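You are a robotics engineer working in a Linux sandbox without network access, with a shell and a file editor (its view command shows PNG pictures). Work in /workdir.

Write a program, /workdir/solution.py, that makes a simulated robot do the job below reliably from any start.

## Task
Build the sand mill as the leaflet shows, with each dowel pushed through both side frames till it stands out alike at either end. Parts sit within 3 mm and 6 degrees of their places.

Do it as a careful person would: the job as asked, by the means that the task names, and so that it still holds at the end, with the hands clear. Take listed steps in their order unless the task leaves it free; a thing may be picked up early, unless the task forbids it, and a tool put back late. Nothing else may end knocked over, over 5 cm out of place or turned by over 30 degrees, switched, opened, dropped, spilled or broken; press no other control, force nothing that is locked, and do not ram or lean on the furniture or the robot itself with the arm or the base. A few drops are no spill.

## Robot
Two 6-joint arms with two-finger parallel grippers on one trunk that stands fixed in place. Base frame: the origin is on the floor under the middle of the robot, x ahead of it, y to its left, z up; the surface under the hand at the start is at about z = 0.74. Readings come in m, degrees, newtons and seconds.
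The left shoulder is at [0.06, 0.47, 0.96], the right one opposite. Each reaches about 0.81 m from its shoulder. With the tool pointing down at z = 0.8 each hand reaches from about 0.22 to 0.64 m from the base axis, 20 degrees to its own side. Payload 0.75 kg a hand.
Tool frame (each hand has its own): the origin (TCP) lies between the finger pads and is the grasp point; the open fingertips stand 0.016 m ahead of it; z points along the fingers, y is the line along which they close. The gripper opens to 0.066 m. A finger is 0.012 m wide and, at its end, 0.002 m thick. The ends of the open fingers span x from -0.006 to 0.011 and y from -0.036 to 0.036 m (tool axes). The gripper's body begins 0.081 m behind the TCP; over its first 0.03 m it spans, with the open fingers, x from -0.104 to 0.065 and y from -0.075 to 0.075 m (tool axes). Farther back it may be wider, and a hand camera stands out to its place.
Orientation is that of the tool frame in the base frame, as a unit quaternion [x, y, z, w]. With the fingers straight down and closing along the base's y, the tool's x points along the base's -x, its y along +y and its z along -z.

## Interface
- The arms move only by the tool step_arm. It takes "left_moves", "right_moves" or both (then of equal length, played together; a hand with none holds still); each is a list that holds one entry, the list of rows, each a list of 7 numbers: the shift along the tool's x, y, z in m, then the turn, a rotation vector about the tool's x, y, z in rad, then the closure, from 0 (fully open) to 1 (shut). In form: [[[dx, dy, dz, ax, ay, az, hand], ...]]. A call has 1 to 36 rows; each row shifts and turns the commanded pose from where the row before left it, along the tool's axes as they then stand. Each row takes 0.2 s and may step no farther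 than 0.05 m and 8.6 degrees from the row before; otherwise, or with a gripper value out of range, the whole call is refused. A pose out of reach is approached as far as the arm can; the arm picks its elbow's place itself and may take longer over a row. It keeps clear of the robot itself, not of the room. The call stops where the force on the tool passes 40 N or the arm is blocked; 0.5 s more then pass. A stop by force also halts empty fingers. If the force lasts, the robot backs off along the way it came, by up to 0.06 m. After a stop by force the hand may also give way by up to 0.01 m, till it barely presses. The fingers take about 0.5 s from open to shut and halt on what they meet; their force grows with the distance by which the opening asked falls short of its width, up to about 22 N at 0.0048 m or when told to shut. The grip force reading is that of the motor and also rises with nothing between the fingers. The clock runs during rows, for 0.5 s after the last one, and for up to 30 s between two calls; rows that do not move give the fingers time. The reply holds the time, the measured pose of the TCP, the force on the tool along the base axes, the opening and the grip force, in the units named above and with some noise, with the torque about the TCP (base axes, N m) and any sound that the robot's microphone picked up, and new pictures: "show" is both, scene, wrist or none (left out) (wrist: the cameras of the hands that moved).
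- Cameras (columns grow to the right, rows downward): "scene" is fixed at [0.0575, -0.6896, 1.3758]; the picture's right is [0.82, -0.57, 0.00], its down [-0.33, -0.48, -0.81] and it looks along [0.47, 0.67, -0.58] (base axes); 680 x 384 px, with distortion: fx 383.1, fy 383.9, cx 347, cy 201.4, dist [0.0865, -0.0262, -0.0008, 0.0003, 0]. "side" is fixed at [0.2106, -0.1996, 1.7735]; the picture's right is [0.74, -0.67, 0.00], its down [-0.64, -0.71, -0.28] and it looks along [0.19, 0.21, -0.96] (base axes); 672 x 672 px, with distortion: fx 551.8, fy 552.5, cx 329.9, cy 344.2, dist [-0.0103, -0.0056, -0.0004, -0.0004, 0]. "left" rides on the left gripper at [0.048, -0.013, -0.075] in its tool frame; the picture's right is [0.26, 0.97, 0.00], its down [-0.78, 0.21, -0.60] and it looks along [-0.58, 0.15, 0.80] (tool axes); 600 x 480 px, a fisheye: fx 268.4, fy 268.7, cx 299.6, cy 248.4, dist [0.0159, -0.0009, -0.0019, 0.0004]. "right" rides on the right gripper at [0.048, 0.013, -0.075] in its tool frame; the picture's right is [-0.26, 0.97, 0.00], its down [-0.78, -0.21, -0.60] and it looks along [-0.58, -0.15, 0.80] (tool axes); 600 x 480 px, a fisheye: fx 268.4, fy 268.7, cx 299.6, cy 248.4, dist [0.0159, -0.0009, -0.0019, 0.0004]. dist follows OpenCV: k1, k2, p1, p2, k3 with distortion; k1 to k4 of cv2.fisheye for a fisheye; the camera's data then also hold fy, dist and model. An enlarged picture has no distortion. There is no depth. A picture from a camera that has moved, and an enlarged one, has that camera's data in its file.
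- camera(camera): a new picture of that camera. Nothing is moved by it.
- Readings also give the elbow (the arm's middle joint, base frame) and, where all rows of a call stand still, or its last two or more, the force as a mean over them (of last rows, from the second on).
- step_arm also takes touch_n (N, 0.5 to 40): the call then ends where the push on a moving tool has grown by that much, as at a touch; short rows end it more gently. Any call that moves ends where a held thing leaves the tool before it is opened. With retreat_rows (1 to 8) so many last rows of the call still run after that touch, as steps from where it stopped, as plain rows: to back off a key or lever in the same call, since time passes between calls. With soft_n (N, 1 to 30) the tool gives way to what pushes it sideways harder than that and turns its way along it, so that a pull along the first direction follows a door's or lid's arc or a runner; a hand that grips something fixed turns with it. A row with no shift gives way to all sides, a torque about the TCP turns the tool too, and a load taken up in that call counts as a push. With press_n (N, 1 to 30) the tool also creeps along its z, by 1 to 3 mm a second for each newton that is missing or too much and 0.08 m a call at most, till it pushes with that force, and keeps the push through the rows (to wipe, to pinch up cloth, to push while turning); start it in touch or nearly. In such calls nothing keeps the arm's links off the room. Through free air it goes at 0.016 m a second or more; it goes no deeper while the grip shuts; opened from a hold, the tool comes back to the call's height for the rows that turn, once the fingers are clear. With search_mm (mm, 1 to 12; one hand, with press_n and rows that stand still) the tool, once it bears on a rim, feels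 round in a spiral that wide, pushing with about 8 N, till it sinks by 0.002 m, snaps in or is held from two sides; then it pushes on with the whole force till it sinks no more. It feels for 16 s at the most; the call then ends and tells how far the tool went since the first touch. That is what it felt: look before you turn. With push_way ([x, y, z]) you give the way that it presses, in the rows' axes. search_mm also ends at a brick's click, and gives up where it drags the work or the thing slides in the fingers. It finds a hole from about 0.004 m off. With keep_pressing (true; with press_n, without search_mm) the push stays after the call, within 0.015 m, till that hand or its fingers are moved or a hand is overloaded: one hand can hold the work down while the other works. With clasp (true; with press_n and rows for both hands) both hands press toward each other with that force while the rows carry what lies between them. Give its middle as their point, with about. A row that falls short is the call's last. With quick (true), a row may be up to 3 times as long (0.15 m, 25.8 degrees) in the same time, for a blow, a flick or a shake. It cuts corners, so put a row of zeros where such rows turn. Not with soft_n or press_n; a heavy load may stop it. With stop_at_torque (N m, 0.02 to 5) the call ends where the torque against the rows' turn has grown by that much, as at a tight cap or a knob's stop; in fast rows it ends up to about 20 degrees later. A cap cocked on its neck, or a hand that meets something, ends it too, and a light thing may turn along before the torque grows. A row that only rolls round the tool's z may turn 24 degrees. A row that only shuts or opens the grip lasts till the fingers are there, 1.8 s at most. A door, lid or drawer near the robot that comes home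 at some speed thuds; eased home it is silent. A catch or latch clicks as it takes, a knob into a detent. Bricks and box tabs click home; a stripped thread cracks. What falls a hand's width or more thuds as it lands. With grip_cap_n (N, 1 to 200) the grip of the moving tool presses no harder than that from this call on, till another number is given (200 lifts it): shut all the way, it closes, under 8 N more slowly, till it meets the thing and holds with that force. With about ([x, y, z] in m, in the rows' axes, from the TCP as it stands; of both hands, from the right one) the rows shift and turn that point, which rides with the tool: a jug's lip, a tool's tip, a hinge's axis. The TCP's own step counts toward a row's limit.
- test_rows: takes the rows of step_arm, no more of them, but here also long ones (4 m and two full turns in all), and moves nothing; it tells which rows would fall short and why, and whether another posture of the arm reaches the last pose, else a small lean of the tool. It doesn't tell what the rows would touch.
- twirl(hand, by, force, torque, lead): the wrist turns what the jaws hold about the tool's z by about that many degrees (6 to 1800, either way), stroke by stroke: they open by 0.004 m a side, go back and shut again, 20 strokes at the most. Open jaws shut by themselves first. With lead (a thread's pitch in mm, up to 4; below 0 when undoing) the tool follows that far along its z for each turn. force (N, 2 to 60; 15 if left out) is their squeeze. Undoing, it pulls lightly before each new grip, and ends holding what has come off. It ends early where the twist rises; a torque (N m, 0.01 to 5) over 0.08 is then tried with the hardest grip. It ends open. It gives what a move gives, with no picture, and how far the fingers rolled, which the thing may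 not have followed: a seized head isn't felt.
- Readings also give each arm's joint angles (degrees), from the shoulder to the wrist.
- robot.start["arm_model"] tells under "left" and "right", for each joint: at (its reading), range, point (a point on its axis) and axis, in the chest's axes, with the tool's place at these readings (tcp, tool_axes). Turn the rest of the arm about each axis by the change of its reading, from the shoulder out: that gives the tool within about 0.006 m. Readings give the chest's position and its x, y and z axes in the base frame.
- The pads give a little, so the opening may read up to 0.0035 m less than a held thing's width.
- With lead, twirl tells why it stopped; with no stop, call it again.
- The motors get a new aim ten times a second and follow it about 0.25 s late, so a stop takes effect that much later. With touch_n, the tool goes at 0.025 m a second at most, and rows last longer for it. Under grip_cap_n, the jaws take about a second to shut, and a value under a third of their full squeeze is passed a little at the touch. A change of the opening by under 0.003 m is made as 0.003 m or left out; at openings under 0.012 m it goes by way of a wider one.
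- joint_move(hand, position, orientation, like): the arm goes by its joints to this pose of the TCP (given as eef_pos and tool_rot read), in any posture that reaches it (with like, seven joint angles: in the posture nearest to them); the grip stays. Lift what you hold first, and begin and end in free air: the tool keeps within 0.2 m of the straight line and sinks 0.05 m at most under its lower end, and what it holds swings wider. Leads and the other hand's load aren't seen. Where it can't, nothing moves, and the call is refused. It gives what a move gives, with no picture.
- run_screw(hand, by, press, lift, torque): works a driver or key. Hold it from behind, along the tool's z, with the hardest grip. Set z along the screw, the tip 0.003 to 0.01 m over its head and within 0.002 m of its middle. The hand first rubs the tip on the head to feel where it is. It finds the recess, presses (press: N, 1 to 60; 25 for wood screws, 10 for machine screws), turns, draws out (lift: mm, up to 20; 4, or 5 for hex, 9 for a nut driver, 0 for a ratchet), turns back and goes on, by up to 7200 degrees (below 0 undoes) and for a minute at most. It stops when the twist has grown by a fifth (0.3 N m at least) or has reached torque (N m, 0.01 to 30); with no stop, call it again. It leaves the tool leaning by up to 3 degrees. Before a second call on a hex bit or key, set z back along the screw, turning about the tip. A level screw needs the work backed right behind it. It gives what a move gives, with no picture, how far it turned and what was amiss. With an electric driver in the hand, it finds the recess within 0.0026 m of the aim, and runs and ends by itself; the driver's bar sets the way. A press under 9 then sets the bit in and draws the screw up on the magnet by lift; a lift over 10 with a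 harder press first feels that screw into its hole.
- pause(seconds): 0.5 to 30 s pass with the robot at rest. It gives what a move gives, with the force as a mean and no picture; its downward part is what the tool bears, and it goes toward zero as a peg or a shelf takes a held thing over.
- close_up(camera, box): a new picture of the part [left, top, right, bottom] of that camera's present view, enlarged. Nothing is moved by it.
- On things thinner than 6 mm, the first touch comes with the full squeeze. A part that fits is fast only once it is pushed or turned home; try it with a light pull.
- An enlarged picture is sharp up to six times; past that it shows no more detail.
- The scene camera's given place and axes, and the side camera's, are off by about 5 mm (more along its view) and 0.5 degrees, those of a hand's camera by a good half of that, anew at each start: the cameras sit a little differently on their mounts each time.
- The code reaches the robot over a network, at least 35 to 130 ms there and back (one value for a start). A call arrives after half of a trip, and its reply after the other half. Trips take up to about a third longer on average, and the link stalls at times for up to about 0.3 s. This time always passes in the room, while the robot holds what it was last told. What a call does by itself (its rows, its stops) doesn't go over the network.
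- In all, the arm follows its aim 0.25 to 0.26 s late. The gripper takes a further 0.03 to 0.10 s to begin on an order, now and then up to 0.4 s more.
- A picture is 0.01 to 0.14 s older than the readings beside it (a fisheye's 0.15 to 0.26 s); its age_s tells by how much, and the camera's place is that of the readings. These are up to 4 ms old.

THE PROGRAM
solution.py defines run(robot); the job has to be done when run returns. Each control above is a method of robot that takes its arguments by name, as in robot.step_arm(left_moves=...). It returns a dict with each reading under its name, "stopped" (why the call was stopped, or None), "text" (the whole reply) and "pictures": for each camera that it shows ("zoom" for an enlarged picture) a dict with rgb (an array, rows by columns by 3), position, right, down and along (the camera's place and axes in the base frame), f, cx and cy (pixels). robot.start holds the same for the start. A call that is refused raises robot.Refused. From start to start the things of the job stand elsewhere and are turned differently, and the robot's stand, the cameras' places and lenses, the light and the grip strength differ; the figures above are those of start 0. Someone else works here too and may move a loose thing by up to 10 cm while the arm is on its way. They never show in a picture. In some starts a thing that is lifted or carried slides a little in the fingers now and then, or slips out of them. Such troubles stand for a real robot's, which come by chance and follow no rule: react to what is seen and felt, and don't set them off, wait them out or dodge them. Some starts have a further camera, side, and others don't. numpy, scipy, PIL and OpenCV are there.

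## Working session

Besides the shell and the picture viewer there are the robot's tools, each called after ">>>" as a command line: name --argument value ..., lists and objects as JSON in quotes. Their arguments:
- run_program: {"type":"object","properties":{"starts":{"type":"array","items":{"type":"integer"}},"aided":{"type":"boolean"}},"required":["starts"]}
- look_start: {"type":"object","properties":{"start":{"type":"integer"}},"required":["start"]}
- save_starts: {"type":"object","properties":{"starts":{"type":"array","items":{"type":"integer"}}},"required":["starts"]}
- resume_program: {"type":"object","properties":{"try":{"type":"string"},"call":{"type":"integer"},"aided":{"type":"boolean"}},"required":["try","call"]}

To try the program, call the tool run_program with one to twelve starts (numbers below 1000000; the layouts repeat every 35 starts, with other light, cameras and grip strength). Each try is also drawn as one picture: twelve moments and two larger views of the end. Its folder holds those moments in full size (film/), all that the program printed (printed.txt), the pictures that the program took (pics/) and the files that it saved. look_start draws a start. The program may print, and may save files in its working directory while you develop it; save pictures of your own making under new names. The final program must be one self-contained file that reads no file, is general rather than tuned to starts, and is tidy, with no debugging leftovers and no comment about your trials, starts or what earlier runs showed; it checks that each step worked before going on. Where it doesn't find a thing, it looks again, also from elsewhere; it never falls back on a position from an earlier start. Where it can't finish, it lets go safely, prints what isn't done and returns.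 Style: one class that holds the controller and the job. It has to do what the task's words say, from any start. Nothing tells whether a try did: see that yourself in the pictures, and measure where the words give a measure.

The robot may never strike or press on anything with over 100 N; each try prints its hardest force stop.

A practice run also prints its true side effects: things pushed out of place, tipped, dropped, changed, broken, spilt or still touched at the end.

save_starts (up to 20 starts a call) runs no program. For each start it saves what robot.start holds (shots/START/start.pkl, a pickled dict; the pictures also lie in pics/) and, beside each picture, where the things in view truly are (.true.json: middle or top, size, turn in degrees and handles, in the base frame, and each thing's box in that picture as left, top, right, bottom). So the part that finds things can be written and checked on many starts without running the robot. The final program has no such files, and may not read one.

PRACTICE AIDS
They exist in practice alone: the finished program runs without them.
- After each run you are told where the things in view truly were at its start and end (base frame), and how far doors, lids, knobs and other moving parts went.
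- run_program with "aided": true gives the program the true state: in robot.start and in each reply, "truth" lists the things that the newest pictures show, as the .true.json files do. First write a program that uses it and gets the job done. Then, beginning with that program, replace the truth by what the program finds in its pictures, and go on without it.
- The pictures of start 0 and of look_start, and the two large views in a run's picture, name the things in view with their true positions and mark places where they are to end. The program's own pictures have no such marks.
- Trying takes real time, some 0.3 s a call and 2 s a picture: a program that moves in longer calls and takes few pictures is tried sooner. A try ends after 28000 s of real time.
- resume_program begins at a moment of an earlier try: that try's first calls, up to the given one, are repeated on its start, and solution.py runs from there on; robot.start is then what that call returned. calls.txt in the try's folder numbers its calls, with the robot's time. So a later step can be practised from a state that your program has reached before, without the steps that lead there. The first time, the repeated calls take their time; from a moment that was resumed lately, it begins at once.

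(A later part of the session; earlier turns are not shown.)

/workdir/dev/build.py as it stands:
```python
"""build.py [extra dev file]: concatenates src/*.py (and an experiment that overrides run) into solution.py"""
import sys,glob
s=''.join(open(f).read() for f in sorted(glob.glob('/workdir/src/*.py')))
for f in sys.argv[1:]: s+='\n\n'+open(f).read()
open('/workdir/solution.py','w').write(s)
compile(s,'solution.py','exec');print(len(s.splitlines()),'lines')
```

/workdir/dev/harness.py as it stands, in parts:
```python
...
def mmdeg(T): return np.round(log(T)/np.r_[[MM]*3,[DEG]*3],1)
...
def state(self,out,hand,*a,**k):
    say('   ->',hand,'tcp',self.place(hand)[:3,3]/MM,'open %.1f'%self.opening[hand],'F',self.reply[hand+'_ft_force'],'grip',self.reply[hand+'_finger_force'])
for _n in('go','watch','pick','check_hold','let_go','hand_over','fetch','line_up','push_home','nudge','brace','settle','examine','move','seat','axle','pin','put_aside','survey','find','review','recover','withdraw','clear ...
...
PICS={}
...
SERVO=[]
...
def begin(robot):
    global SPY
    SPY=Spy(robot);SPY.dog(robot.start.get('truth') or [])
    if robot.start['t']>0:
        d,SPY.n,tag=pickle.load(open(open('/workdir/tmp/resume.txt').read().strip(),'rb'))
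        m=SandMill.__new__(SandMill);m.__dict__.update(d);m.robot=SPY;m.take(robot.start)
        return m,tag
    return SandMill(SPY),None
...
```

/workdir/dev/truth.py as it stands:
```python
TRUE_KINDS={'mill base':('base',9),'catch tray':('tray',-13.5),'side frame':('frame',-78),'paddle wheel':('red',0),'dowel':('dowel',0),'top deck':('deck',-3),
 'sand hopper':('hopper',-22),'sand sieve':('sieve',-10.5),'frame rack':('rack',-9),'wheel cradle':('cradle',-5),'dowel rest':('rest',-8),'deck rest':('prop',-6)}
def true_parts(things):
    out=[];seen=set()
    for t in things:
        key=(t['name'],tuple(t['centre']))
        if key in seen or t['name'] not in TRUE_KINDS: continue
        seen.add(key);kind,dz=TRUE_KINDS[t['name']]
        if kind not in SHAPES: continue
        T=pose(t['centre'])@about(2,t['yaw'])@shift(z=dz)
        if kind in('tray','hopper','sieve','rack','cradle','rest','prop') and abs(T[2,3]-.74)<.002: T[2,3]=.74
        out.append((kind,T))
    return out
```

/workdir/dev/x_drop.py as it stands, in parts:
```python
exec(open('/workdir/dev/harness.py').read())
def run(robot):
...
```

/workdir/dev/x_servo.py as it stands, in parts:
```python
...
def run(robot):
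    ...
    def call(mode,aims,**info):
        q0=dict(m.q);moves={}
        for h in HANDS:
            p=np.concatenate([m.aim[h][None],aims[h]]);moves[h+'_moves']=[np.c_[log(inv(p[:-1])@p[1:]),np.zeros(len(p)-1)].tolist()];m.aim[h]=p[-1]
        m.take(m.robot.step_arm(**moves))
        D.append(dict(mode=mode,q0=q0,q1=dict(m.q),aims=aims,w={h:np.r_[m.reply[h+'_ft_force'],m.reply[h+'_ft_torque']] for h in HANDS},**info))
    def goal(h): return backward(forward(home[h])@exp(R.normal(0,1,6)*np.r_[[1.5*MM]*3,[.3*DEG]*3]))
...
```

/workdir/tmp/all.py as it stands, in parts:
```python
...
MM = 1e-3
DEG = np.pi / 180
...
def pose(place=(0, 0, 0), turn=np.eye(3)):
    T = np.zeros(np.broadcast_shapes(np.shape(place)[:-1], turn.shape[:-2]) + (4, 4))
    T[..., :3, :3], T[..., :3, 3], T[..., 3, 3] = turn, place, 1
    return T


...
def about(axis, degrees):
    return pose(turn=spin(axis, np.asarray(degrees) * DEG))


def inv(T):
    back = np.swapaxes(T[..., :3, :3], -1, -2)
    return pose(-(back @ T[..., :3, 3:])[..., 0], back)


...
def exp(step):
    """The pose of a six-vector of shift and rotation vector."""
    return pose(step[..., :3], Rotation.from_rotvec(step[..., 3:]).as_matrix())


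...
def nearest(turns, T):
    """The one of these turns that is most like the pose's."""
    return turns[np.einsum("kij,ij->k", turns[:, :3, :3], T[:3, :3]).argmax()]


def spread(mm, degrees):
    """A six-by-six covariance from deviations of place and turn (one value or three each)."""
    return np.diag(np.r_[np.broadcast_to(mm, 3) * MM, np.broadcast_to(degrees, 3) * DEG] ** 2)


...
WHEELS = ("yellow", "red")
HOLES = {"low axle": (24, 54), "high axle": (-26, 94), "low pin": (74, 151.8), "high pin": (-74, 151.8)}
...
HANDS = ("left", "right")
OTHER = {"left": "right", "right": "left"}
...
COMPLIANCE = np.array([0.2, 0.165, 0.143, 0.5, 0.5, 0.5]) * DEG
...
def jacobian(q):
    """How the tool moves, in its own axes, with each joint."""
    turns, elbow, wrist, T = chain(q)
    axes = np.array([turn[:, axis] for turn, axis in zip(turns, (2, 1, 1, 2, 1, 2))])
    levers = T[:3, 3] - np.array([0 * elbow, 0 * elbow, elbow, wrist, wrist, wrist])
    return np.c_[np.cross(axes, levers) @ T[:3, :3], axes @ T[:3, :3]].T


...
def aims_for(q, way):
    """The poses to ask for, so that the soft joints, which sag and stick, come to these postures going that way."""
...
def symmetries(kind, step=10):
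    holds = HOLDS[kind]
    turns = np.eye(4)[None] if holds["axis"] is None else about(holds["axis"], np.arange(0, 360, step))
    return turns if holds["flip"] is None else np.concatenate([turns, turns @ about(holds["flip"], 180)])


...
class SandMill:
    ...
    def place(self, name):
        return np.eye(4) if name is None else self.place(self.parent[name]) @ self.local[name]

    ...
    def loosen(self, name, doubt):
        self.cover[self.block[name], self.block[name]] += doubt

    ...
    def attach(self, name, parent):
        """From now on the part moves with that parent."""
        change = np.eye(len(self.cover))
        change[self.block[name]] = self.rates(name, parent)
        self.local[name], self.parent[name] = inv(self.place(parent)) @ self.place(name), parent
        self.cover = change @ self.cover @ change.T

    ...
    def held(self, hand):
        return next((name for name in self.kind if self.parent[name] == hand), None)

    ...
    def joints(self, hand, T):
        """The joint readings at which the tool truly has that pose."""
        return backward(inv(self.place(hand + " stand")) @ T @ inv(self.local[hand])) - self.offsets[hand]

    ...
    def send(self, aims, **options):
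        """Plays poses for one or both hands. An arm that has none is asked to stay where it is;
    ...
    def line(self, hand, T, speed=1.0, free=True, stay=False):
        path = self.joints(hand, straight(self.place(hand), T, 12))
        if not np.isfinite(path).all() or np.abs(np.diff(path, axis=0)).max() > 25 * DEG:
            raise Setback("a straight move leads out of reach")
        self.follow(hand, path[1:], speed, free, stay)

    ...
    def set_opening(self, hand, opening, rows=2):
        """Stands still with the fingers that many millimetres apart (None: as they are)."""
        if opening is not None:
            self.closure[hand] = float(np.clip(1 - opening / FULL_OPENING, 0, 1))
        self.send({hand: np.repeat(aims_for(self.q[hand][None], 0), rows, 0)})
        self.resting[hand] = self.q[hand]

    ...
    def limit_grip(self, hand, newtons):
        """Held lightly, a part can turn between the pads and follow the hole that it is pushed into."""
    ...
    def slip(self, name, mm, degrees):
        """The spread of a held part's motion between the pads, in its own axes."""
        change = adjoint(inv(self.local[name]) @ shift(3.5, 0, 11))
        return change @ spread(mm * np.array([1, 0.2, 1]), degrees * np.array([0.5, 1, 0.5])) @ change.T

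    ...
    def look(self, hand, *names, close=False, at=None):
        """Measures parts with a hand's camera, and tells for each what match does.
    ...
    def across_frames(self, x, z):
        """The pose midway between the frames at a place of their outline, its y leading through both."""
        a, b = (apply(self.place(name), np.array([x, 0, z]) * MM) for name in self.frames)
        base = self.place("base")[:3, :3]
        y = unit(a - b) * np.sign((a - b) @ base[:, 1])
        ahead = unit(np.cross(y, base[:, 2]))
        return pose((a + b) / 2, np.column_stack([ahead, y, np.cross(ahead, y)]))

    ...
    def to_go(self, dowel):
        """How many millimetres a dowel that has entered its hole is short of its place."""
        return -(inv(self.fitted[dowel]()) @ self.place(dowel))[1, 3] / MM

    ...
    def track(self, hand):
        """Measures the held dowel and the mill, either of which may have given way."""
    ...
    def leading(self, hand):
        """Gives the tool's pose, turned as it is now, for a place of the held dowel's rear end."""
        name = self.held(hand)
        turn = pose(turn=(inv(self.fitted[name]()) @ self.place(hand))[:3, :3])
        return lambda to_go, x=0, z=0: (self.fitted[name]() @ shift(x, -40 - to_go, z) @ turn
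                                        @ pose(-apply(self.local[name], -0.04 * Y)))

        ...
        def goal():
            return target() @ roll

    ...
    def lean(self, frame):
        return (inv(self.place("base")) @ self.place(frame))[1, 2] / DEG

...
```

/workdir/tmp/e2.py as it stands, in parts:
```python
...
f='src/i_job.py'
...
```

View /workdir/tmp/a.png

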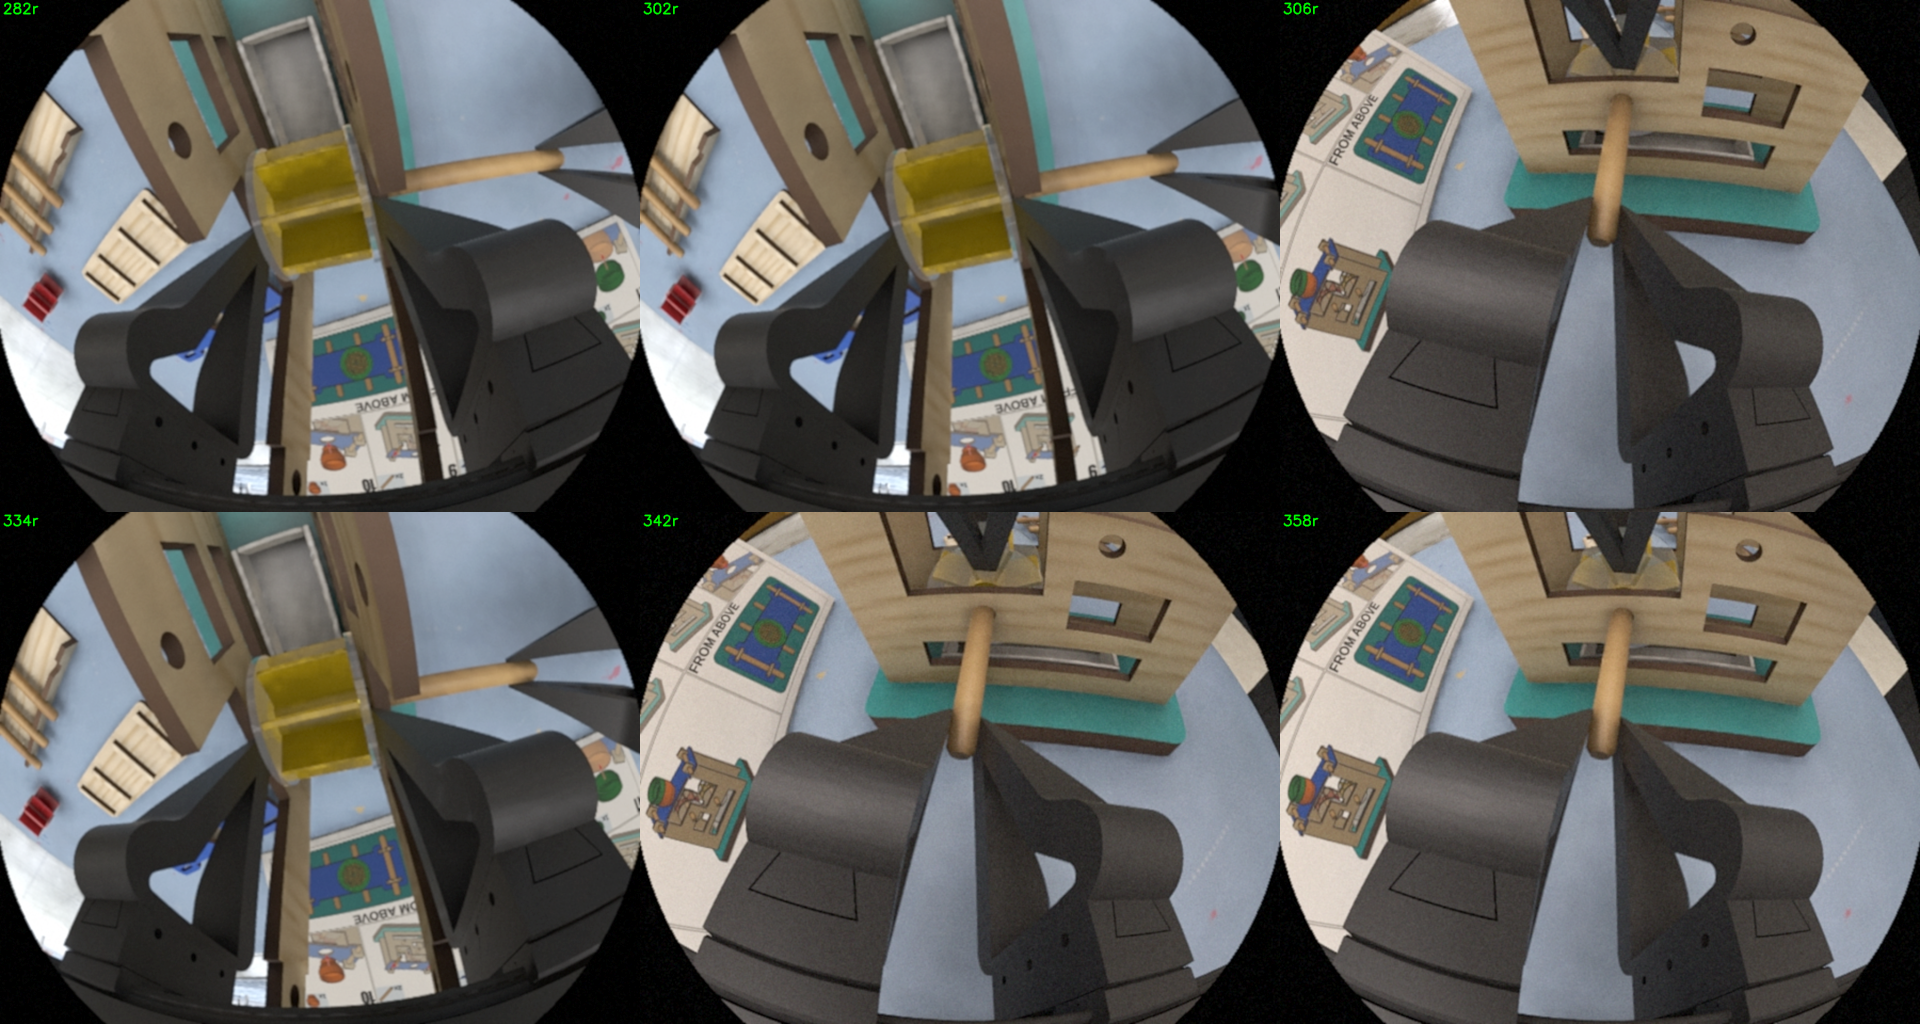

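```bash
cd /workdir
cat > dev/x_jam.py <<'E'
exec(open('/workdir/dev/harness.py').read())
def dump():
    for n,v in(('matches',MATCHES),('pics',PICS),('servo',SERVO)): pickle.dump(v,open(n+'.pkl','wb'))
def report(m,tag,look=True):
    h=OTHER[m.holder];d,w=m.held(h),m.held(m.holder);goal=m.fitted[d]
    if look:
        m.track(h);m.loosen(w,m.slip(w,.5,2));m.look(m.holder,w)
    G=goal();D=inv(G)@m.place(d);W=inv(G)@m.place(w);ax=W[:3,1]*np.sign(W[1,1])
    Gb=pose(G[:3,3],m.place('base')[:3,:3]*np.sign(G[:3,1]@m.place('base')[:3,1])*[1,1,0]+m.place('base')[:3,:3]*[0,0,1])
    D=inv(Gb)@m.place(d);W=inv(Gb)@m.place(w);ax=W[:3,1]*np.sign(W[1,1]);H=inv(Gb)@m.place(h);K=inv(Gb)@m.place(m.holder)
    print(tag,'dowel',np.round(D[:3,3]/MM,1),'dir',np.round(D[[0,2],1]/DEG,1),'wheel',np.round(W[:3,3]/MM,1),np.round(ax[[0,2]]/DEG,1),'in %.1f'%((D[1,3]-W[1,3])/MM+68),'hand y %.1f'%(H[1,3]/MM),'lean',np.round([m.lean(f) for f in m.frames],1),'base',mmdeg(m.place('base'))[[0,1,5]],'F',np.round(np.array(m.reply[h+'_ft_force'])@Gb[:3,:3],1),np.round(np.array(m.reply[m.holder+'_ft_force'])@Gb[:3,:3],1))
def run(robot):
    m,tag=begin(robot)
    try:
        exec(open('/workdir/tmp/exp.py').read(),globals()|{'m':m})
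    except Exception as e:
        print('FAILED',repr(e),traceback.format_exc()[-600:])
    dump()
E
cat > tmp/exp.py <<'E'
h=OTHER[m.holder];d,w=m.held(h),m.held(m.holder);goal=m.fitted[d]
m.aim=dict.fromkeys(HANDS);m.resting=dict(m.q)
report(m,'start');report(m,'start')
lead=m.leading(h)
for mm in (3.5,3.5,5,7,9,12):
    m.line(h,lead(m.to_go(d)-mm),0.12,False)
    report(m,'push %.1f'%mm)
    if m.to_go(d)<45: break
E
echo /workdir/runs/042_start67/state_380_axle.pkl > tmp/resume.txt; python3 dev/build.py dev/x_jam.py; sed -n 378,383p runs/042_start67/calls.txt | cut -c1-150
```

```text
2818 lines
378 538.5 s step_arm
379 538.6 s camera
380 538.9 s camera
381 539.8 s joint_move
382 540.8 s step_arm
383 541.6 s joint_move
```

>>> resume_program --try "042_start67" --call 380 --aided true

```text
start 67: the program ran to its end; ended at 539 s after 0 calls; force stops 0; side effects: sand mill yellow wheel is still touched; sand mill dowel is still touched; picture: runs/043_start67/film.png
truly, at the start (base frame, m): mill base middle [0.409, -0.062, 0.749], turned -18.0 degrees; catch tray middle [0.36, 0.305, 0.753], turned -71.0 degrees; side frame middle [0.507, 0.254, 0.836], turned -95.0 degrees; side frame middle [0.454, 0.258, 0.836], turned -95.0 degrees; paddle wheel middle [0.296, 0.106, 0.768], turned 1.0 degrees; paddle wheel middle [0.35, -0.426, 0.768], turned -95.0 degrees; dowel middle [0.274, -0.222, 0.755], turned -87.0 degrees; dowel middle [0.276, -0.266, 0.755], turned -87.0 degrees; dowel middle [0.278, -0.31, 0.755], turned -87.0 degrees; dowel middle [0.28, -0.354, 0.755], turned -87.0 degrees; top deck middle [0.506, -0.259, 0.755], turned -85.0 degrees; sand hopper middle [0.26, 0.218, 0.762], turned -140.0 degrees; sand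 sieve middle [0.704, 0.286, 0.75], turned 80.0 degrees; wheel cradle middle [0.405, -0.27, 0.745], turned -90.0 degrees; deck rest middle [0.506, -0.259, 0.746], turned -85.0 degrees; dowel rest middle [0.277, -0.288, 0.748], turned -87.0 degrees
truly, at the end (base frame, m): mill base middle [0.409, -0.062, 0.749], turned -18.0 degrees; catch tray middle [0.41, -0.062, 0.759], turned -18.0 degrees; side frame middle [0.402, -0.086, 0.836], turned -18.0 degrees; side frame middle [0.417, -0.038, 0.836], turned -18.0 degrees; paddle wheel middle [0.433, -0.069, 0.812], turned 163.0 degrees; paddle wheel middle [0.35, -0.426, 0.768], turned -95.0 degrees; dowel middle [0.449, -0.017, 0.811], turned 167.0 degrees; dowel middle [0.276, -0.267, 0.755], turned -87.0 degrees; dowel middle [0.278, -0.311, 0.755], turned -87.0 degrees; dowel middle [0.28, -0.355, 0.755], turned -87.0 degrees; top deck middle [0.506, -0.259, 0.755], turned -85.0 degrees; sand hopper middle [0.26, 0.218, 0.762], turned -140.0 degrees; sand sieve middle [0.704, 0.286, 0.75], turned 80.0 degrees; deck rest middle [0.506, -0.259, 0.746], turned -85.0 degrees; wheel cradle middle [0.405, -0.27, 0.745], turned -90.0 degrees; frame rack middle [0.479, 0.256, 0.749], turned -94.0 degrees
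FAILED TypeError('list indices must be integers or slices, not str') Traceback (most recent call last):
  File "solution.py", line 2815, in run
    exec(open('/workdir/tmp/exp.py').read(),globals()|{'m':m})
    ~~~~^^^^^^^^^^^^^^^^^^^^^^^^^^^^^^^^^^^^^^^^^^^^^^^^^^^^^^
  File "<string>", line 1, in <module>
TypeError: list indices must be integers or slices, not str
```

```bash
cd /workdir; cat > tmp/pre.py <<'E'
h=OTHER[m.holder];d,w=m.held(h),m.held(m.holder)
hole=('low axle','high axle')[WHEELS.index(w)]
def target(): return m.across_frames(*HOLES[hole])
roll=nearest(symmetries('dowel',5),inv(target())@m.place(d))
goal=lambda: target()@roll
m.fitted={k:(goal if k in(d,w) else None) for k in m.fitted}
m.aim=dict.fromkeys(HANDS);m.resting=dict(m.q)
report(m,'start');report(m,'start')
lead=m.leading(h)
E
cat > tmp/exp.py <<'E'
exec(open('/workdir/tmp/pre.py').read())
for mm in (3.5,3.5,5,7,9,12):
    m.line(h,lead(m.to_go(d)-mm),0.12,False)
    report(m,'push %.1f'%mm)
    if m.to_go(d)<45: break
E
```

```text
(no output)
```

>>> resume_program --try "042_start67" --call 380

```text
start 67: the program ran to its end; ended at 554 s after 31 calls; force stops 0; side effects: sand mill yellow wheel is still touched; sand mill dowel is still touched; picture: runs/044_start67/film.png
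truly, at the start (base frame, m): mill base middle [0.409, -0.062, 0.749], turned -18.0 degrees; catch tray middle [0.36, 0.305, 0.753], turned -71.0 degrees; side frame middle [0.507, 0.254, 0.836], turned -95.0 degrees; side frame middle [0.454, 0.258, 0.836], turned -95.0 degrees; paddle wheel middle [0.296, 0.106, 0.768], turned 1.0 degrees; paddle wheel middle [0.35, -0.426, 0.768], turned -95.0 degrees; dowel middle [0.274, -0.222, 0.755], turned -87.0 degrees; dowel middle [0.276, -0.266, 0.755], turned -87.0 degrees; dowel middle [0.278, -0.31, 0.755], turned -87.0 degrees; dowel middle [0.28, -0.354, 0.755], turned -87.0 degrees; top deck middle [0.506, -0.259, 0.755], turned -85.0 degrees; sand hopper middle [0.26, 0.218, 0.762], turned -140.0 degrees; sand sieve middle [0.704, 0.286, 0.75], turned 80.0 degrees; wheel cradle middle [0.405, -0.27, 0.745], turned -90.0 degrees; deck rest middle [0.506, -0.259, 0.746], turned -85.0 degrees; dowel rest middle [0.277, -0.288, 0.748], turned -87.0 degrees
truly, at the end (base frame, m): mill base middle [0.412, -0.063, 0.749], turned -18.0 degrees; catch tray middle [0.412, -0.063, 0.759], turned -18.0 degrees; side frame middle [0.404, -0.089, 0.836], turned -18.0 degrees; side frame middle [0.419, -0.043, 0.836], turned -18.0 degrees; paddle wheel middle [0.434, -0.073, 0.813], turned 163.0 degrees; paddle wheel middle [0.35, -0.426, 0.768], turned -95.0 degrees; dowel middle [0.452, -0.021, 0.811], turned 167.0 degrees; dowel middle [0.276, -0.267, 0.755], turned -87.0 degrees; dowel middle [0.278, -0.311, 0.755], turned -87.0 degrees; dowel middle [0.28, -0.355, 0.755], turned -87.0 degrees; top deck middle [0.506, -0.259, 0.755], turned -85.0 degrees; sand hopper middle [0.26, 0.218, 0.762], turned -140.0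 degrees; sand sieve middle [0.704, 0.286, 0.75], turned 80.0 degrees; deck rest middle [0.506, -0.259, 0.746], turned -85.0 degrees; wheel cradle middle [0.405, -0.27, 0.745], turned -90.0 degrees; leaflet middle [0.695, -0.043, 0.873], turned -97.0 degrees
start dowel [  0.3 -54.9  -0.8] dir [-0.3  1.5] wheel [-0.5 -0.6 -0.4] [-0.7  0.1] in 13.7 hand y -105.5 lean [0.  0.1] base [406.1 -63.8 -18.1] F [ 1.6 -1.4  2.5] [-0.3 -0.2  1. ]
start dowel [  0.3 -54.9  -0.8] dir [-0.3  1.6] wheel [-0.5 -0.6 -0.5] [-0.7  0.1] in 13.7 hand y -105.5 lean [0.  0.1] base [406.1 -63.7 -18.1] F [ 1.6 -1.4  2.5] [-0.3 -0.2  1. ]
push 3.5 dowel [  0.2 -54.6  -0.6] dir [-0.3  1.4] wheel [-0.7 -0.4 -0.5] [-0.7  0.1] in 13.7 hand y -105.3 lean [0.  0.1] base [406.3 -63.8 -18.1] F [-0.4 -1.3 -3.1] [-0.9 -0.5  1. ]
push 3.5 dowel [ -0.1 -54.6  -0.3] dir [-0.2  1. ] wheel [-0.9 -0.3 -0.5] [-0.7  0.1] in 13.7 hand y -105.2 lean [-0.2  0. ] base [406.5 -63.9 -18.2] F [ 2.3 -1.1 -2.2] [-0.  -0.9  0.6]
push 5.0 dowel [ -0.1 -54.3  -0.2] dir [-0.2  0.7] wheel [-0.9 -0.  -0.6] [-0.7  0.1] in 13.7 hand y -104.9 lean [-0.1  0.1] base [406.6 -64.  -18.2] F [ 2.7 -2.7  0.5] [ 0.2 -0.   1. ]
push 7.0 dowel [ -0.4 -54.1  -0.4] dir [0.3 0.9] wheel [-0.7  0.1 -0.6] [-0.6  0.2] in 13.8 hand y -104.5 lean [-0.3  0.2] base [407.2 -64.3 -18.3] F [ 3.8 -3.1  1. ] [-0.4  0.1  0.9]
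push 9.0 dowel [ -0.6 -53.9  -0.7] dir [0.7 1.6] wheel [-0.6  0.2 -0.3] [-0.6  0.4] in 13.9 hand y -104.3 lean [-1.  0.] base [407.9 -64.6 -18.4] F [ 4.4 -4.1  2.3] [-0.9  0.9  2.3]
push 12.0 dowel [ -0.9 -54.   -0.9] dir [1.3 2. ] wheel [-0.5 -0.1 -0. ] [-0.6  0.7] in 14.1 hand y -103.1 lean [-2.  -1.1] base [408.7 -64.8 -18.5] F [ 3.7 -3.   2.1] [-0.9  1.4  1.7]
```

```bash
cd /workdir; grep -n "grip right\|-> right" runs/042_start67/log.txt | sed -n 1,12p | cut -c1-140; cat > tmp/exp.py <<'E'
exec(open('/workdir/tmp/pre.py').read())
for k in HANDS:
    J=jacobian(m.q[k])[:3];R=goal()[:3,:3].T@m.place(k)[:3,:3];Rb=m.place('base')[:3,:3].T@m.place(k)[:3,:3]
    print(k,np.round(m.q[k]/DEG),'compliance mm/N',np.round(Rb@J@np.diag(COMPLIANCE)@J.T@Rb.T/MM,2).tolist(),'open',m.opening[k])
def twist(start,end,amp,cycles=1):
    share=np.linspace(0,1,12*cycles+1)[1:]
    G=goal()
    tools=G@about(1,amp*np.sin(2*np.pi*cycles*share))@inv(G)@lead(start+(end-start)*share)
    q=m.joints(h,tools);m.send({h:aims_for(q,np.clip(np.diff(np.vstack([m.q[h],q]),axis=0)/(0.05*DEG),-1,1))[[*range(len(tools)),-1]]})
for k in range(6):
    t=m.to_go(d)
    twist(t-2,t-5,15)
    report(m,'twist')
    if m.to_go(d)<32: break
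E
```

```text
479:[164 271s] grip right dowel 4 6
485:[174 287s]    -> right tcp [ 286.21 -223.04  765.73] open 8.4 F [-0.2, 1.0, 0.1] grip 32.6
507:[196 327s] grip right yellow 0
514:[209 349s]    -> right tcp [278.7  102.6  797.69] open 39.1 F [-1.5, -4.0, -0.5] grip 33.3
559:[233 386s] limit_grip right 4
560:[234 387s]    -> right tcp [429.78 -71.14 840.81] open 40.0 F [-1.4, -0.5, 0.1] grip 5.6
844:[382 541s] limit_grip right 200
845:[384 543s]    -> right tcp [431.19 -71.15 851.62] open 39.1 F [-0.2, 0.3, -0.8] grip 30.4
977:[445 622s] grip right yellow 0
985:[457 636s]    -> right tcp [425.04 -76.42 842.8 ] open 39.7 F [0.6, 2.1, 0.1] grip 32.9
986:[457 636s] limit_grip right 4
987:[458 637s]    -> right tcp [425.12 -76.22 842.86] open 40.3 F [0.2, 1.2, 0.2] grip 5.7
```

>>> resume_program --try "042_start67" --call 380

```text
start 67: the program ran to its end; ended at 563 s after 31 calls; force stops 0; side effects: sand mill yellow wheel is still touched; sand mill dowel is still touched; picture: runs/045_start67/film.png
truly, at the start (base frame, m): mill base middle [0.409, -0.062, 0.749], turned -18.0 degrees; catch tray middle [0.36, 0.305, 0.753], turned -71.0 degrees; side frame middle [0.507, 0.254, 0.836], turned -95.0 degrees; side frame middle [0.454, 0.258, 0.836], turned -95.0 degrees; paddle wheel middle [0.296, 0.106, 0.768], turned 1.0 degrees; paddle wheel middle [0.35, -0.426, 0.768], turned -95.0 degrees; dowel middle [0.274, -0.222, 0.755], turned -87.0 degrees; dowel middle [0.276, -0.266, 0.755], turned -87.0 degrees; dowel middle [0.278, -0.31, 0.755], turned -87.0 degrees; dowel middle [0.28, -0.354, 0.755], turned -87.0 degrees; top deck middle [0.506, -0.259, 0.755], turned -85.0 degrees; sand hopper middle [0.26, 0.218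, 0.762], turned -140.0 degrees; sand sieve middle [0.704, 0.286, 0.75], turned 80.0 degrees; wheel cradle middle [0.405, -0.27, 0.745], turned -90.0 degrees; deck rest middle [0.506, -0.259, 0.746], turned -85.0 degrees; dowel rest middle [0.277, -0.288, 0.748], turned -87.0 degrees
truly, at the end (base frame, m): mill base middle [0.411, -0.063, 0.749], turned -18.0 degrees; catch tray middle [0.411, -0.062, 0.759], turned -18.0 degrees; side frame middle [0.403, -0.088, 0.836], turned -18.0 degrees; side frame middle [0.419, -0.039, 0.836], turned -18.0 degrees; paddle wheel middle [0.433, -0.072, 0.812], turned 163.0 degrees; paddle wheel middle [0.35, -0.426, 0.768], turned -95.0 degrees; dowel middle [0.45, -0.02, 0.811], turned 165.0 degrees; dowel middle [0.276, -0.267, 0.755], turned -87.0 degrees; dowel middle [0.278, -0.311, 0.755], turned -87.0 degrees; dowel middle [0.28, -0.355, 0.755], turned -87.0 degrees; top deck middle [0.506, -0.259, 0.755], turned -85.0 degrees; sand hopper middle [0.26, 0.218, 0.762], turned -140.0 degrees; sand sieve middle [0.704, 0.286, 0.75], turned 80.0 degrees; deck rest middle [0.506, -0.259, 0.746], turned -85.0 degrees; wheel cradle middle [0.405, -0.27, 0.745], turned -90.0 degrees; leaflet middle [0.695, -0.043, 0.873], turned -97.0 degrees
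start dowel [  0.3 -54.9  -0.8] dir [-0.3  1.5] wheel [-0.5 -0.6 -0.4] [-0.7  0.1] in 13.7 hand y -105.5 lean [0.  0.1] base [406.1 -63.8 -18.1] F [ 1.6 -1.4  2.5] [-0.3 -0.2  1. ]
start dowel [  0.3 -54.8  -0.8] dir [-0.3  1.6] wheel [-0.5 -0.6 -0.5] [-0.7  0.1] in 13.7 hand y -105.5 lean [0.  0.1] base [406.1 -63.7 -18.1] F [ 1.6 -1.4  2.5] [-0.3 -0.2  1. ]
left [-33.  50.  81. -80.  50. -38.] compliance mm/N [[0.85, 0.55, 0.43], [0.55, 1.04, -0.23], [0.43, -0.23, 1.38]] open 9.299999999999999
right [49. 44. 62. -5. 71. 66.] compliance mm/N [[1.19, -0.32, 0.2], [-0.32, 0.77, 0.35], [0.2, 0.35, 1.08]] open 40.0
twist dowel [ -0.3 -53.9  -0.4] dir [0.6 1.3] wheel [-0.6  0.3 -0.6] [-0.4 -0. ] in 13.8 hand y -103.7 lean [0.  0.1] base [406.4 -64.  -18.2] F [-3.5  0.2 -2.3] [ 0.  -0.1  0.7]
twist dowel [ -0.5 -53.4  -0.3] dir [0.9 0.9] wheel [-0.4  0.8 -0.4] [-0.4  0.1] in 13.8 hand y -101.9 lean [0.1 0.1] base [406.7 -64.1 -18.2] F [-5.1 -0.6 -3.3] [-0.1 -0.6  1. ]
twist dowel [ -0.4 -53.1  -0.3] dir [1.  0.8] wheel [-0.3  1.  -0.5] [-0.5  0.2] in 13.9 hand y -100.2 lean [0.1 0. ] base [407.1 -64.2 -18.3] F [-2.9 -1.3 -2.2] [-0.3  0.5  1.9]
twist dowel [ -0.4 -53.   -0.4] dir [0.6 0.9] wheel [-0.4  1.1 -0.5] [-0.6  0.3] in 13.9 hand y -98.6 lean [ 0.1 -0.2] base [407.5 -64.3 -18.3] F [-3.6 -0.9 -2.5] [-0.4  0.6  1.7]
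twist dowel [ -0.5 -53.   -0.5] dir [1.  1.1] wheel [-0.4  1.1 -0.6] [-0.6  0.5] in 13.9 hand y -97.0 lean [ 0.1 -0.5] base [407.6 -64.3 -18.4] F [-4.3  0.9 -2.2] [0.1 0.6 0.5]
twist dowel [ -0.2 -53.1  -0.7] dir [0.6 1.5] wheel [-0.4  1.1 -0.4] [-0.8  0.9] in 13.9 hand y -95.9 lean [ 0.1 -0.8] base [407.6 -64.5 -18.4] F [-3.9 -0.2 -2.9] [-0.   1.4 -0.7]
```

```bash
cd /workdir; cat >> tmp/pre.py <<'E'
def twist(start,end,amp,cycles=1):
    share=np.linspace(0,1,12*cycles+1)[1:]
    G=goal()
    tools=G@about(1,amp*np.sin(2*np.pi*cycles*share))@inv(G)@lead(start+(end-start)*share)
    q=m.joints(h,tools);m.send({h:aims_for(q,np.clip(np.diff(np.vstack([m.q[h],q]),axis=0)/(0.05*DEG),-1,1))[[*range(len(tools)),-1]]})
def lean_for(k,force):
    q=m.q[k];lean=COMPLIANCE*(jacobian(q)[:3].T@(force@m.place(k)[:3,:3]));return lean
def squeeze(F,rows=6):
    way=goal()[:3,1];aims={}
    share=np.minimum(np.arange(1,rows+1)/4,1)[:,None]
    for k,s in((h,1),(m.holder,-1)):
        lean=lean_for(k,s*F*way);aims[k]=aims_for(m.q[k]+share*lean,np.clip(lean/(0.3*DEG),-1,1)*np.ones((rows,1)))
    m.send(aims)
E
cat > tmp/exp.py <<'E'
exec(open('/workdir/tmp/pre.py').read())
m.limit_grip(h,200)
report(m,'firm')
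for k in range(5):
    t=m.to_go(d)
    twist(t-2,t-5,15)
    report(m,'twist')
    if m.to_go(d)<32: break
E
```

```text
(no output)
```

>>> resume_program --try "042_start67" --call 380

```text
start 67: the program ran to its end; ended at 561 s after 31 calls; force stops 0; side effects: sand mill yellow wheel is still touched; sand mill dowel is still touched; picture: runs/046_start67/film.png
truly, at the start (base frame, m): mill base middle [0.409, -0.062, 0.749], turned -18.0 degrees; catch tray middle [0.36, 0.305, 0.753], turned -71.0 degrees; side frame middle [0.507, 0.254, 0.836], turned -95.0 degrees; side frame middle [0.454, 0.258, 0.836], turned -95.0 degrees; paddle wheel middle [0.296, 0.106, 0.768], turned 1.0 degrees; paddle wheel middle [0.35, -0.426, 0.768], turned -95.0 degrees; dowel middle [0.274, -0.222, 0.755], turned -87.0 degrees; dowel middle [0.276, -0.266, 0.755], turned -87.0 degrees; dowel middle [0.278, -0.31, 0.755], turned -87.0 degrees; dowel middle [0.28, -0.354, 0.755], turned -87.0 degrees; top deck middle [0.506, -0.259, 0.755], turned -85.0 degrees; sand hopper middle [0.26, 0.218, 0.762], turned -140.0 degrees; sand sieve middle [0.704, 0.286, 0.75], turned 80.0 degrees; wheel cradle middle [0.405, -0.27, 0.745], turned -90.0 degrees; deck rest middle [0.506, -0.259, 0.746], turned -85.0 degrees; dowel rest middle [0.277, -0.288, 0.748], turned -87.0 degrees
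truly, at the end (base frame, m): mill base middle [0.415, -0.064, 0.749], turned -19.0 degrees; catch tray middle [0.415, -0.064, 0.759], turned -19.0 degrees; side frame middle [0.405, -0.092, 0.836], turned -19.0 degrees; side frame middle [0.422, -0.042, 0.836], turned -19.0 degrees; paddle wheel middle [0.436, -0.073, 0.812], turned 163.0 degrees; paddle wheel middle [0.35, -0.426, 0.768], turned -95.0 degrees; dowel middle [0.451, -0.029, 0.812], turned 161.0 degrees; dowel middle [0.276, -0.267, 0.755], turned -87.0 degrees; dowel middle [0.278, -0.311, 0.755], turned -87.0 degrees; dowel middle [0.28, -0.355, 0.755], turned -87.0 degrees; top deck middle [0.506, -0.259, 0.755], turned -85.0 degrees; sand hopper middle [0.26, 0.218, 0.762], turned -140.0 degrees; sand sieve middle [0.704, 0.286, 0.75], turned 80.0 degrees; deck rest middle [0.506, -0.259, 0.746], turned -85.0 degrees; leaflet middle [0.695, -0.043, 0.873], turned -97.0 degrees; wheel cradle middle [0.405, -0.27, 0.745], turned -90.0 degrees
start dowel [  0.3 -54.9  -0.8] dir [-0.3  1.5] wheel [-0.5 -0.6 -0.4] [-0.7  0.1] in 13.7 hand y -105.5 lean [0.  0.1] base [406.1 -63.8 -18.1] F [ 1.6 -1.4  2.5] [-0.3 -0.2  1. ]
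start dowel [  0.3 -54.9  -0.8] dir [-0.3  1.6] wheel [-0.5 -0.6 -0.5] [-0.7  0.1] in 13.7 hand y -105.5 lean [0.  0.1] base [406.1 -63.7 -18.1] F [ 1.6 -1.4  2.5] [-0.3 -0.2  1. ]
firm dowel [  0.4 -54.8  -0.7] dir [-0.3  1.5] wheel [-0.5 -0.4 -0.6] [-0.8  0.1] in 13.7 hand y -105.4 lean [0.1 0.1] base [406.1 -63.8 -18.1] F [-2.9  0.5 -1.7] [-0.1 -1.9  0.8]
twist dowel [ -0.1 -53.8  -0.3] dir [-0.2  0.7] wheel [-0.9  0.3 -0.5] [-0.9  0.3] in 14.0 hand y -104.4 lean [-0.2  0. ] base [407.  -64.1 -18.3] F [-3.8  0.2 -3.2] [-0.1 -0.   1.1]
twist dowel [ -0.1 -53.9   0.1] dir [-0.5  0.2] wheel [-1.2  0.  -0.4] [-1.2  0.3] in 14.0 hand y -104.5 lean [-1.6 -0.1] base [408.6 -64.4 -18.6] F [-3.8 -0.7 -2. ] [ 0.2  0.6 -1.1]
twist dowel [  0.2 -54.7   0.3] dir [-0.8  0. ] wheel [-1.2 -0.8 -0.5] [-1.5  0.5] in 14.1 hand y -105.3 lean [-1.3 -3.1] base [410.5 -64.8 -18.9] F [-4.6 -1.  -2.5] [ 0.1  1.6 -0.1]
twist dowel [  0.8 -52.1   0.1] dir [-0.5 -0. ] wheel [ 0.5 -1.1 -0.5] [-1.2  0.1] in 17.0 hand y -102.7 lean [-3.  -3.1] base [411.6 -65.  -19.1] F [-4.2  0.6 -2.8] [ 0.2  0.6 -0.1]
twist dowel [  0.6 -46.7   0. ] dir [-0.2  0. ] wheel [ 0.6 -1.  -0.2] [-1.3 -0. ] in 22.3 hand y -97.4 lean [-0.9 -3.2] base [411.7 -65.  -19.1] F [-4.2  0.5 -3.1] [-1.1  0.4 -1. ]
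```

```bash
cd /workdir; cat > tmp/exp.py <<'E'
exec(open('/workdir/tmp/pre.py').read())
m.set_opening(m.holder,52,4)
m.attach(w,'base');m.hold[m.holder]=None
def rep(tag):
    m.loosen(w,spread((.5,2,.5),(2,10,2)));report(m,tag)
_held=m.held
m.held=lambda k: w if k==m.holder else _held(k)
m.slip=(lambda f: lambda n,a,b: spread(.1,.1) if n==w else f(n,a,b))(m.slip)
rep('open')
for k in range(6):
    t=m.to_go(d)
    m.line(h,lead(t+3.5),0.12,False)
    rep('pull')
    if m.to_go(d)>66: break
E
```

```text
(no output)
```

>>> resume_program --try "042_start67" --call 380

```text
start 67: the program ran to its end; ended at 554 s after 36 calls; force stops 0; side effects: sand mill dowel is still touched; picture: runs/047_start67/film.png
truly, at the start (base frame, m): mill base middle [0.409, -0.062, 0.749], turned -18.0 degrees; catch tray middle [0.36, 0.305, 0.753], turned -71.0 degrees; side frame middle [0.507, 0.254, 0.836], turned -95.0 degrees; side frame middle [0.454, 0.258, 0.836], turned -95.0 degrees; paddle wheel middle [0.296, 0.106, 0.768], turned 1.0 degrees; paddle wheel middle [0.35, -0.426, 0.768], turned -95.0 degrees; dowel middle [0.274, -0.222, 0.755], turned -87.0 degrees; dowel middle [0.276, -0.266, 0.755], turned -87.0 degrees; dowel middle [0.278, -0.31, 0.755], turned -87.0 degrees; dowel middle [0.28, -0.354, 0.755], turned -87.0 degrees; top deck middle [0.506, -0.259, 0.755], turned -85.0 degrees; sand hopper middle [0.26, 0.218, 0.762], turned -140.0 degrees; sand sieve middle [0.704, 0.286, 0.75], turned 80.0 degrees; wheel cradle middle [0.405, -0.27, 0.745], turned -90.0 degrees; deck rest middle [0.506, -0.259, 0.746], turned -85.0 degrees; dowel rest middle [0.277, -0.288, 0.748], turned -87.0 degrees
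truly, at the end (base frame, m): mill base middle [0.409, -0.06, 0.749], turned -17.0 degrees; catch tray middle [0.409, -0.06, 0.759], turned -17.0 degrees; side frame middle [0.402, -0.084, 0.836], turned -17.0 degrees; side frame middle [0.418, -0.031, 0.836], turned -17.0 degrees; paddle wheel middle [0.433, -0.063, 0.811], turned 162.0 degrees; paddle wheel middle [0.35, -0.426, 0.768], turned -95.0 degrees; dowel middle [0.449, -0.011, 0.813], turned 158.0 degrees; dowel middle [0.276, -0.267, 0.755], turned -87.0 degrees; dowel middle [0.278, -0.311, 0.755], turned -87.0 degrees; dowel middle [0.28, -0.355, 0.755], turned -87.0 degrees; top deck middle [0.506, -0.259, 0.755], turned -85.0 degrees; sand hopper middle [0.26, 0.218, 0.762], turned -140.0 degrees; sand sieve middle [0.704, 0.286, 0.75], turned 80.0 degrees; frame rack middle [0.479, 0.256, 0.749], turned -94.0 degrees; deck rest middle [0.506, -0.259, 0.746], turned -85.0 degrees; wheel cradle middle [0.405, -0.27, 0.745], turned -90.0 degrees
start dowel [  0.3 -54.9  -0.8] dir [-0.3  1.5] wheel [-0.5 -0.6 -0.4] [-0.7  0.1] in 13.7 hand y -105.5 lean [0.  0.1] base [406.1 -63.8 -18.1] F [ 1.6 -1.4  2.5] [-0.3 -0.2  1. ]
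start dowel [  0.3 -54.8  -0.8] dir [-0.3  1.6] wheel [-0.5 -0.6 -0.5] [-0.7  0.1] in 13.7 hand y -105.5 lean [0.  0.1] base [406.1 -63.7 -18.1] F [ 1.6 -1.4  2.5] [-0.3 -0.2  1. ]
open dowel [  0.3 -54.6  -0.8] dir [-0.3  1.6] wheel [-0.5 -0.1 -0.5] [-0.6  0.3] in 13.5 hand y -105.2 lean [-0.7  0.1] base [406.2 -63.8 -18.1] F [ 0.7 -0.2  1.4] [ 1.2  1.7 -0.9]
pull dowel [  0.6 -56.    0.1] dir [-0.5 -0.1] wheel [-0.2 -1.4 -1. ] [-0.8 -1.1] in 13.5 hand y -106.6 lean [2.4 0.1] base [406.1 -63.9 -18.1] F [-3.4  1.4 -2.8] [ 0.4  1.3 -0.5]
pull dowel [  0.7 -56.8   0.3] dir [-0.7 -0.7] wheel [-0.2 -2.3 -1.1] [-0.8 -1.7] in 13.5 hand y -107.4 lean [3.7 0. ] base [406.1 -63.4 -18. ] F [-4.9  1.8 -2.5] [-0.9 -1.8  0.3]
pull dowel [  0.8 -56.9   0.3] dir [-0.7 -0.7] wheel [-0.1 -2.4 -1. ] [-0.9 -1.7] in 13.5 hand y -107.5 lean [3.7 0. ] base [406.  -63.3 -17.9] F [-5.3  1.8 -2.1] [-1.4 -0.8 -0.6]
pull dowel [  0.8 -56.9   0.4] dir [-0.7 -0.9] wheel [-0.1 -2.3 -1. ] [-0.9 -2.3] in 13.4 hand y -107.6 lean [ 3.7 -0. ] base [406.  -63.  -17.8] F [-4.4  2.  -4. ] [-0.3 -1.3 -0.2]
pull dowel [  0.7 -56.9   0.5] dir [-0.7 -1. ] wheel [-0.1 -2.4 -1. ] [-0.8 -2.1] in 13.5 hand y -107.6 lean [ 3.6 -0. ] base [406.  -62.6 -17.6] F [-5.8  2.6 -2.4] [-0.9 -1.2  0.3]
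pull dowel [  0.7 -57.    0.7] dir [-0.6 -1.3] wheel [-0.1 -2.5 -1.2] [-0.7 -2.6] in 13.5 hand y -107.6 lean [ 3.7 -0. ] base [406.2 -61.9 -17.2] F [-5.   1.7 -3.3] [-1.1 -1.   0.4]
```

```bash
cd /workdir; python3 -c "import mujoco" 2>&1 | tail -1; cat > tmp/exp.py <<'E'
exec(open('/workdir/tmp/pre.py').read())
m.limit_grip(h,200);m.limit_grip(m.holder,200)
report(m,'firm')
for F in (2,4,6,8,11,14):
    squeeze(F)
    report(m,'squeeze %d'%F)
    if m.to_go(d)<45: break
E
```

```text
(no output)
```

>>> resume_program --try "042_start67" --call 380

```text
start 67: the program ran to its end; ended at 559 s after 37 calls; force stops 0; side effects: sand mill yellow wheel is still touched; sand mill dowel is still touched; picture: runs/048_start67/film.png
truly, at the start (base frame, m): mill base middle [0.409, -0.062, 0.749], turned -18.0 degrees; catch tray middle [0.36, 0.305, 0.753], turned -71.0 degrees; side frame middle [0.507, 0.254, 0.836], turned -95.0 degrees; side frame middle [0.454, 0.258, 0.836], turned -95.0 degrees; paddle wheel middle [0.296, 0.106, 0.768], turned 1.0 degrees; paddle wheel middle [0.35, -0.426, 0.768], turned -95.0 degrees; dowel middle [0.274, -0.222, 0.755], turned -87.0 degrees; dowel middle [0.276, -0.266, 0.755], turned -87.0 degrees; dowel middle [0.278, -0.31, 0.755], turned -87.0 degrees; dowel middle [0.28, -0.354, 0.755], turned -87.0 degrees; top deck middle [0.506, -0.259, 0.755], turned -85.0 degrees; sand hopper middle [0.26, 0.218, 0.762], turned -140.0 degrees; sand sieve middle [0.704, 0.286, 0.75], turned 80.0 degrees; wheel cradle middle [0.405, -0.27, 0.745], turned -90.0 degrees; deck rest middle [0.506, -0.259, 0.746], turned -85.0 degrees; dowel rest middle [0.277, -0.288, 0.748], turned -87.0 degrees
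truly, at the end (base frame, m): mill base middle [0.412, -0.058, 0.749], turned -16.0 degrees; catch tray middle [0.412, -0.058, 0.759], turned -16.0 degrees; side frame middle [0.405, -0.083, 0.836], turned -16.0 degrees; side frame middle [0.43, -0.027, 0.846], turned -17.0 degrees; paddle wheel middle [0.443, -0.061, 0.82], turned 162.0 degrees; paddle wheel middle [0.35, -0.426, 0.768], turned -95.0 degrees; dowel middle [0.458, -0.008, 0.819], turned 173.0 degrees; dowel middle [0.276, -0.267, 0.755], turned -87.0 degrees; dowel middle [0.278, -0.311, 0.755], turned -87.0 degrees; dowel middle [0.28, -0.355, 0.755], turned -87.0 degrees; top deck middle [0.506, -0.259, 0.755], turned -85.0 degrees; sand hopper middle [0.26, 0.218, 0.762], turned -140.0 degrees; sand sieve middle [0.704, 0.286, 0.75], turned 80.0 degrees; frame rack middle [0.479, 0.256, 0.749], turned -94.0 degrees; leaflet middle [0.695, -0.043, 0.873], turned -97.0 degrees; deck rest middle [0.506, -0.259, 0.746], turned -85.0 degrees
start dowel [  0.3 -54.9  -0.8] dir [-0.3  1.5] wheel [-0.5 -0.6 -0.4] [-0.7  0.1] in 13.7 hand y -105.5 lean [0.  0.1] base [406.1 -63.8 -18.1] F [ 1.6 -1.4  2.5] [-0.3 -0.2  1. ]
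start dowel [  0.3 -54.9  -0.8] dir [-0.3  1.6] wheel [-0.5 -0.6 -0.5] [-0.7  0.1] in 13.7 hand y -105.5 lean [0.  0.1] base [406.1 -63.7 -18.1] F [ 1.6 -1.4  2.5] [-0.3 -0.2  1. ]
firm dowel [  0.4 -54.8  -0.7] dir [-0.4  1.4] wheel [-0.4 -0.5 -0.5] [-0.7  0. ] in 13.7 hand y -105.5 lean [0.1 0.1] base [406.2 -63.8 -18.1] F [-1.6  0.  -0.1] [ 0.2  0.5 -1.3]
squeeze 2 dowel [  0.5 -55.1  -0.5] dir [-0.5  1.1] wheel [ 0.  -0.7  0.2] [-0.7  0.1] in 13.6 hand y -105.7 lean [0.2 0.1] base [406.1 -63.8 -18.1] F [ 0.4 -1.3 -1.5] [ 0.3  1.9 -1. ]
squeeze 4 dowel [  0.2 -55.6  -0.4] dir [-0.5  1.3] wheel [-0.4 -1.1  1.1] [-0.8 -0.1] in 13.5 hand y -106.4 lean [0.8 0.1] base [406.2 -63.9 -18.2] F [-2.8 -2.2 -0.1] [-0.1  2.1 -2.7]
squeeze 6 dowel [  0.2 -55.9   0. ] dir [-1.   0.6] wheel [-0.  -1.6  1.9] [-1.2 -0.8] in 13.7 hand y -106.5 lean [3.6 1.6] base [407.4 -64.  -18.4] F [ 0.4 -4.2 -1.4] [-1.6  0.9 -0.4]
squeeze 8 dowel [  0.2 -55.    0.4] dir [-1.6  0.1] wheel [-0.1 -0.7  3. ] [-1.3 -1.2] in 13.7 hand y -106.1 lean [6.  3.1] base [407.5 -63.3 -18.5] F [-1.3 -3.3 -0.2] [-0.3  4.5 -2. ]
squeeze 11 dowel [ -1.6 -58.6   0.5] dir [-2.1 -0.9] wheel [-1.4 -4.3  5. ] [-1.5 -1.7] in 13.8 hand y -110.1 lean [4.7 0.1] base [408.2 -61.6 -18.7] F [ 1.4 -5.2 -1.2] [ 0.2  5.3 -2.9]
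squeeze 14 dowel [ -3.1 -56.6   0.7] dir [-1.9 -1. ] wheel [-3.  -2.8  5.5] [-1.2 -2.2] in 14.2 hand y -108.6 lean [8.7 0.8] base [409.4 -60.  -18.2] F [ 0.8 -5.7  0.5] [ 0.8  8.1 -3.9]
```

```bash
cd /workdir; cat >> tmp/pre.py <<'E'
def roll_of():
    B=m.place('base');return np.round([np.degrees(np.arctan2(*(inv(B)@m.place(n))[[2,0],0])) for n in(w,)],1)
def turn_to(a,t,n=4):
    G=goal();now=inv(G)@m.place(h)@inv(inv(G)@lead(m.to_go(d)));a0=np.degrees(np.arctan2(now[0,2],now[0,0]))
    tools=G@about(1,np.linspace(a0,a,n+1)[1:])@inv(G)@lead(t)
    q=m.joints(h,tools);m.send({h:aims_for(q,np.clip(np.diff(np.vstack([m.q[h],q]),axis=0)/(0.05*DEG),-1,1))[[*range(len(tools)),-1]]})
E
cat > tmp/exp.py <<'E'
exec(open('/workdir/tmp/pre.py').read())
m.limit_grip(h,200)
report(m,'firm');print(roll_of())
t=m.to_go(d)
for a in (12,-12,12,-12,0):
    turn_to(a,t)
    m.loosen(w,spread(.3,(.3,6,.3)))
    report(m,'turn %d'%a);print(roll_of(),np.round(np.array(m.reply[h+'_ft_torque'])@goal()[:3,1],2),np.round(np.array(m.reply[m.holder+'_ft_torque'])@goal()[:3,1],2))
E
```

```text
(no output)
```

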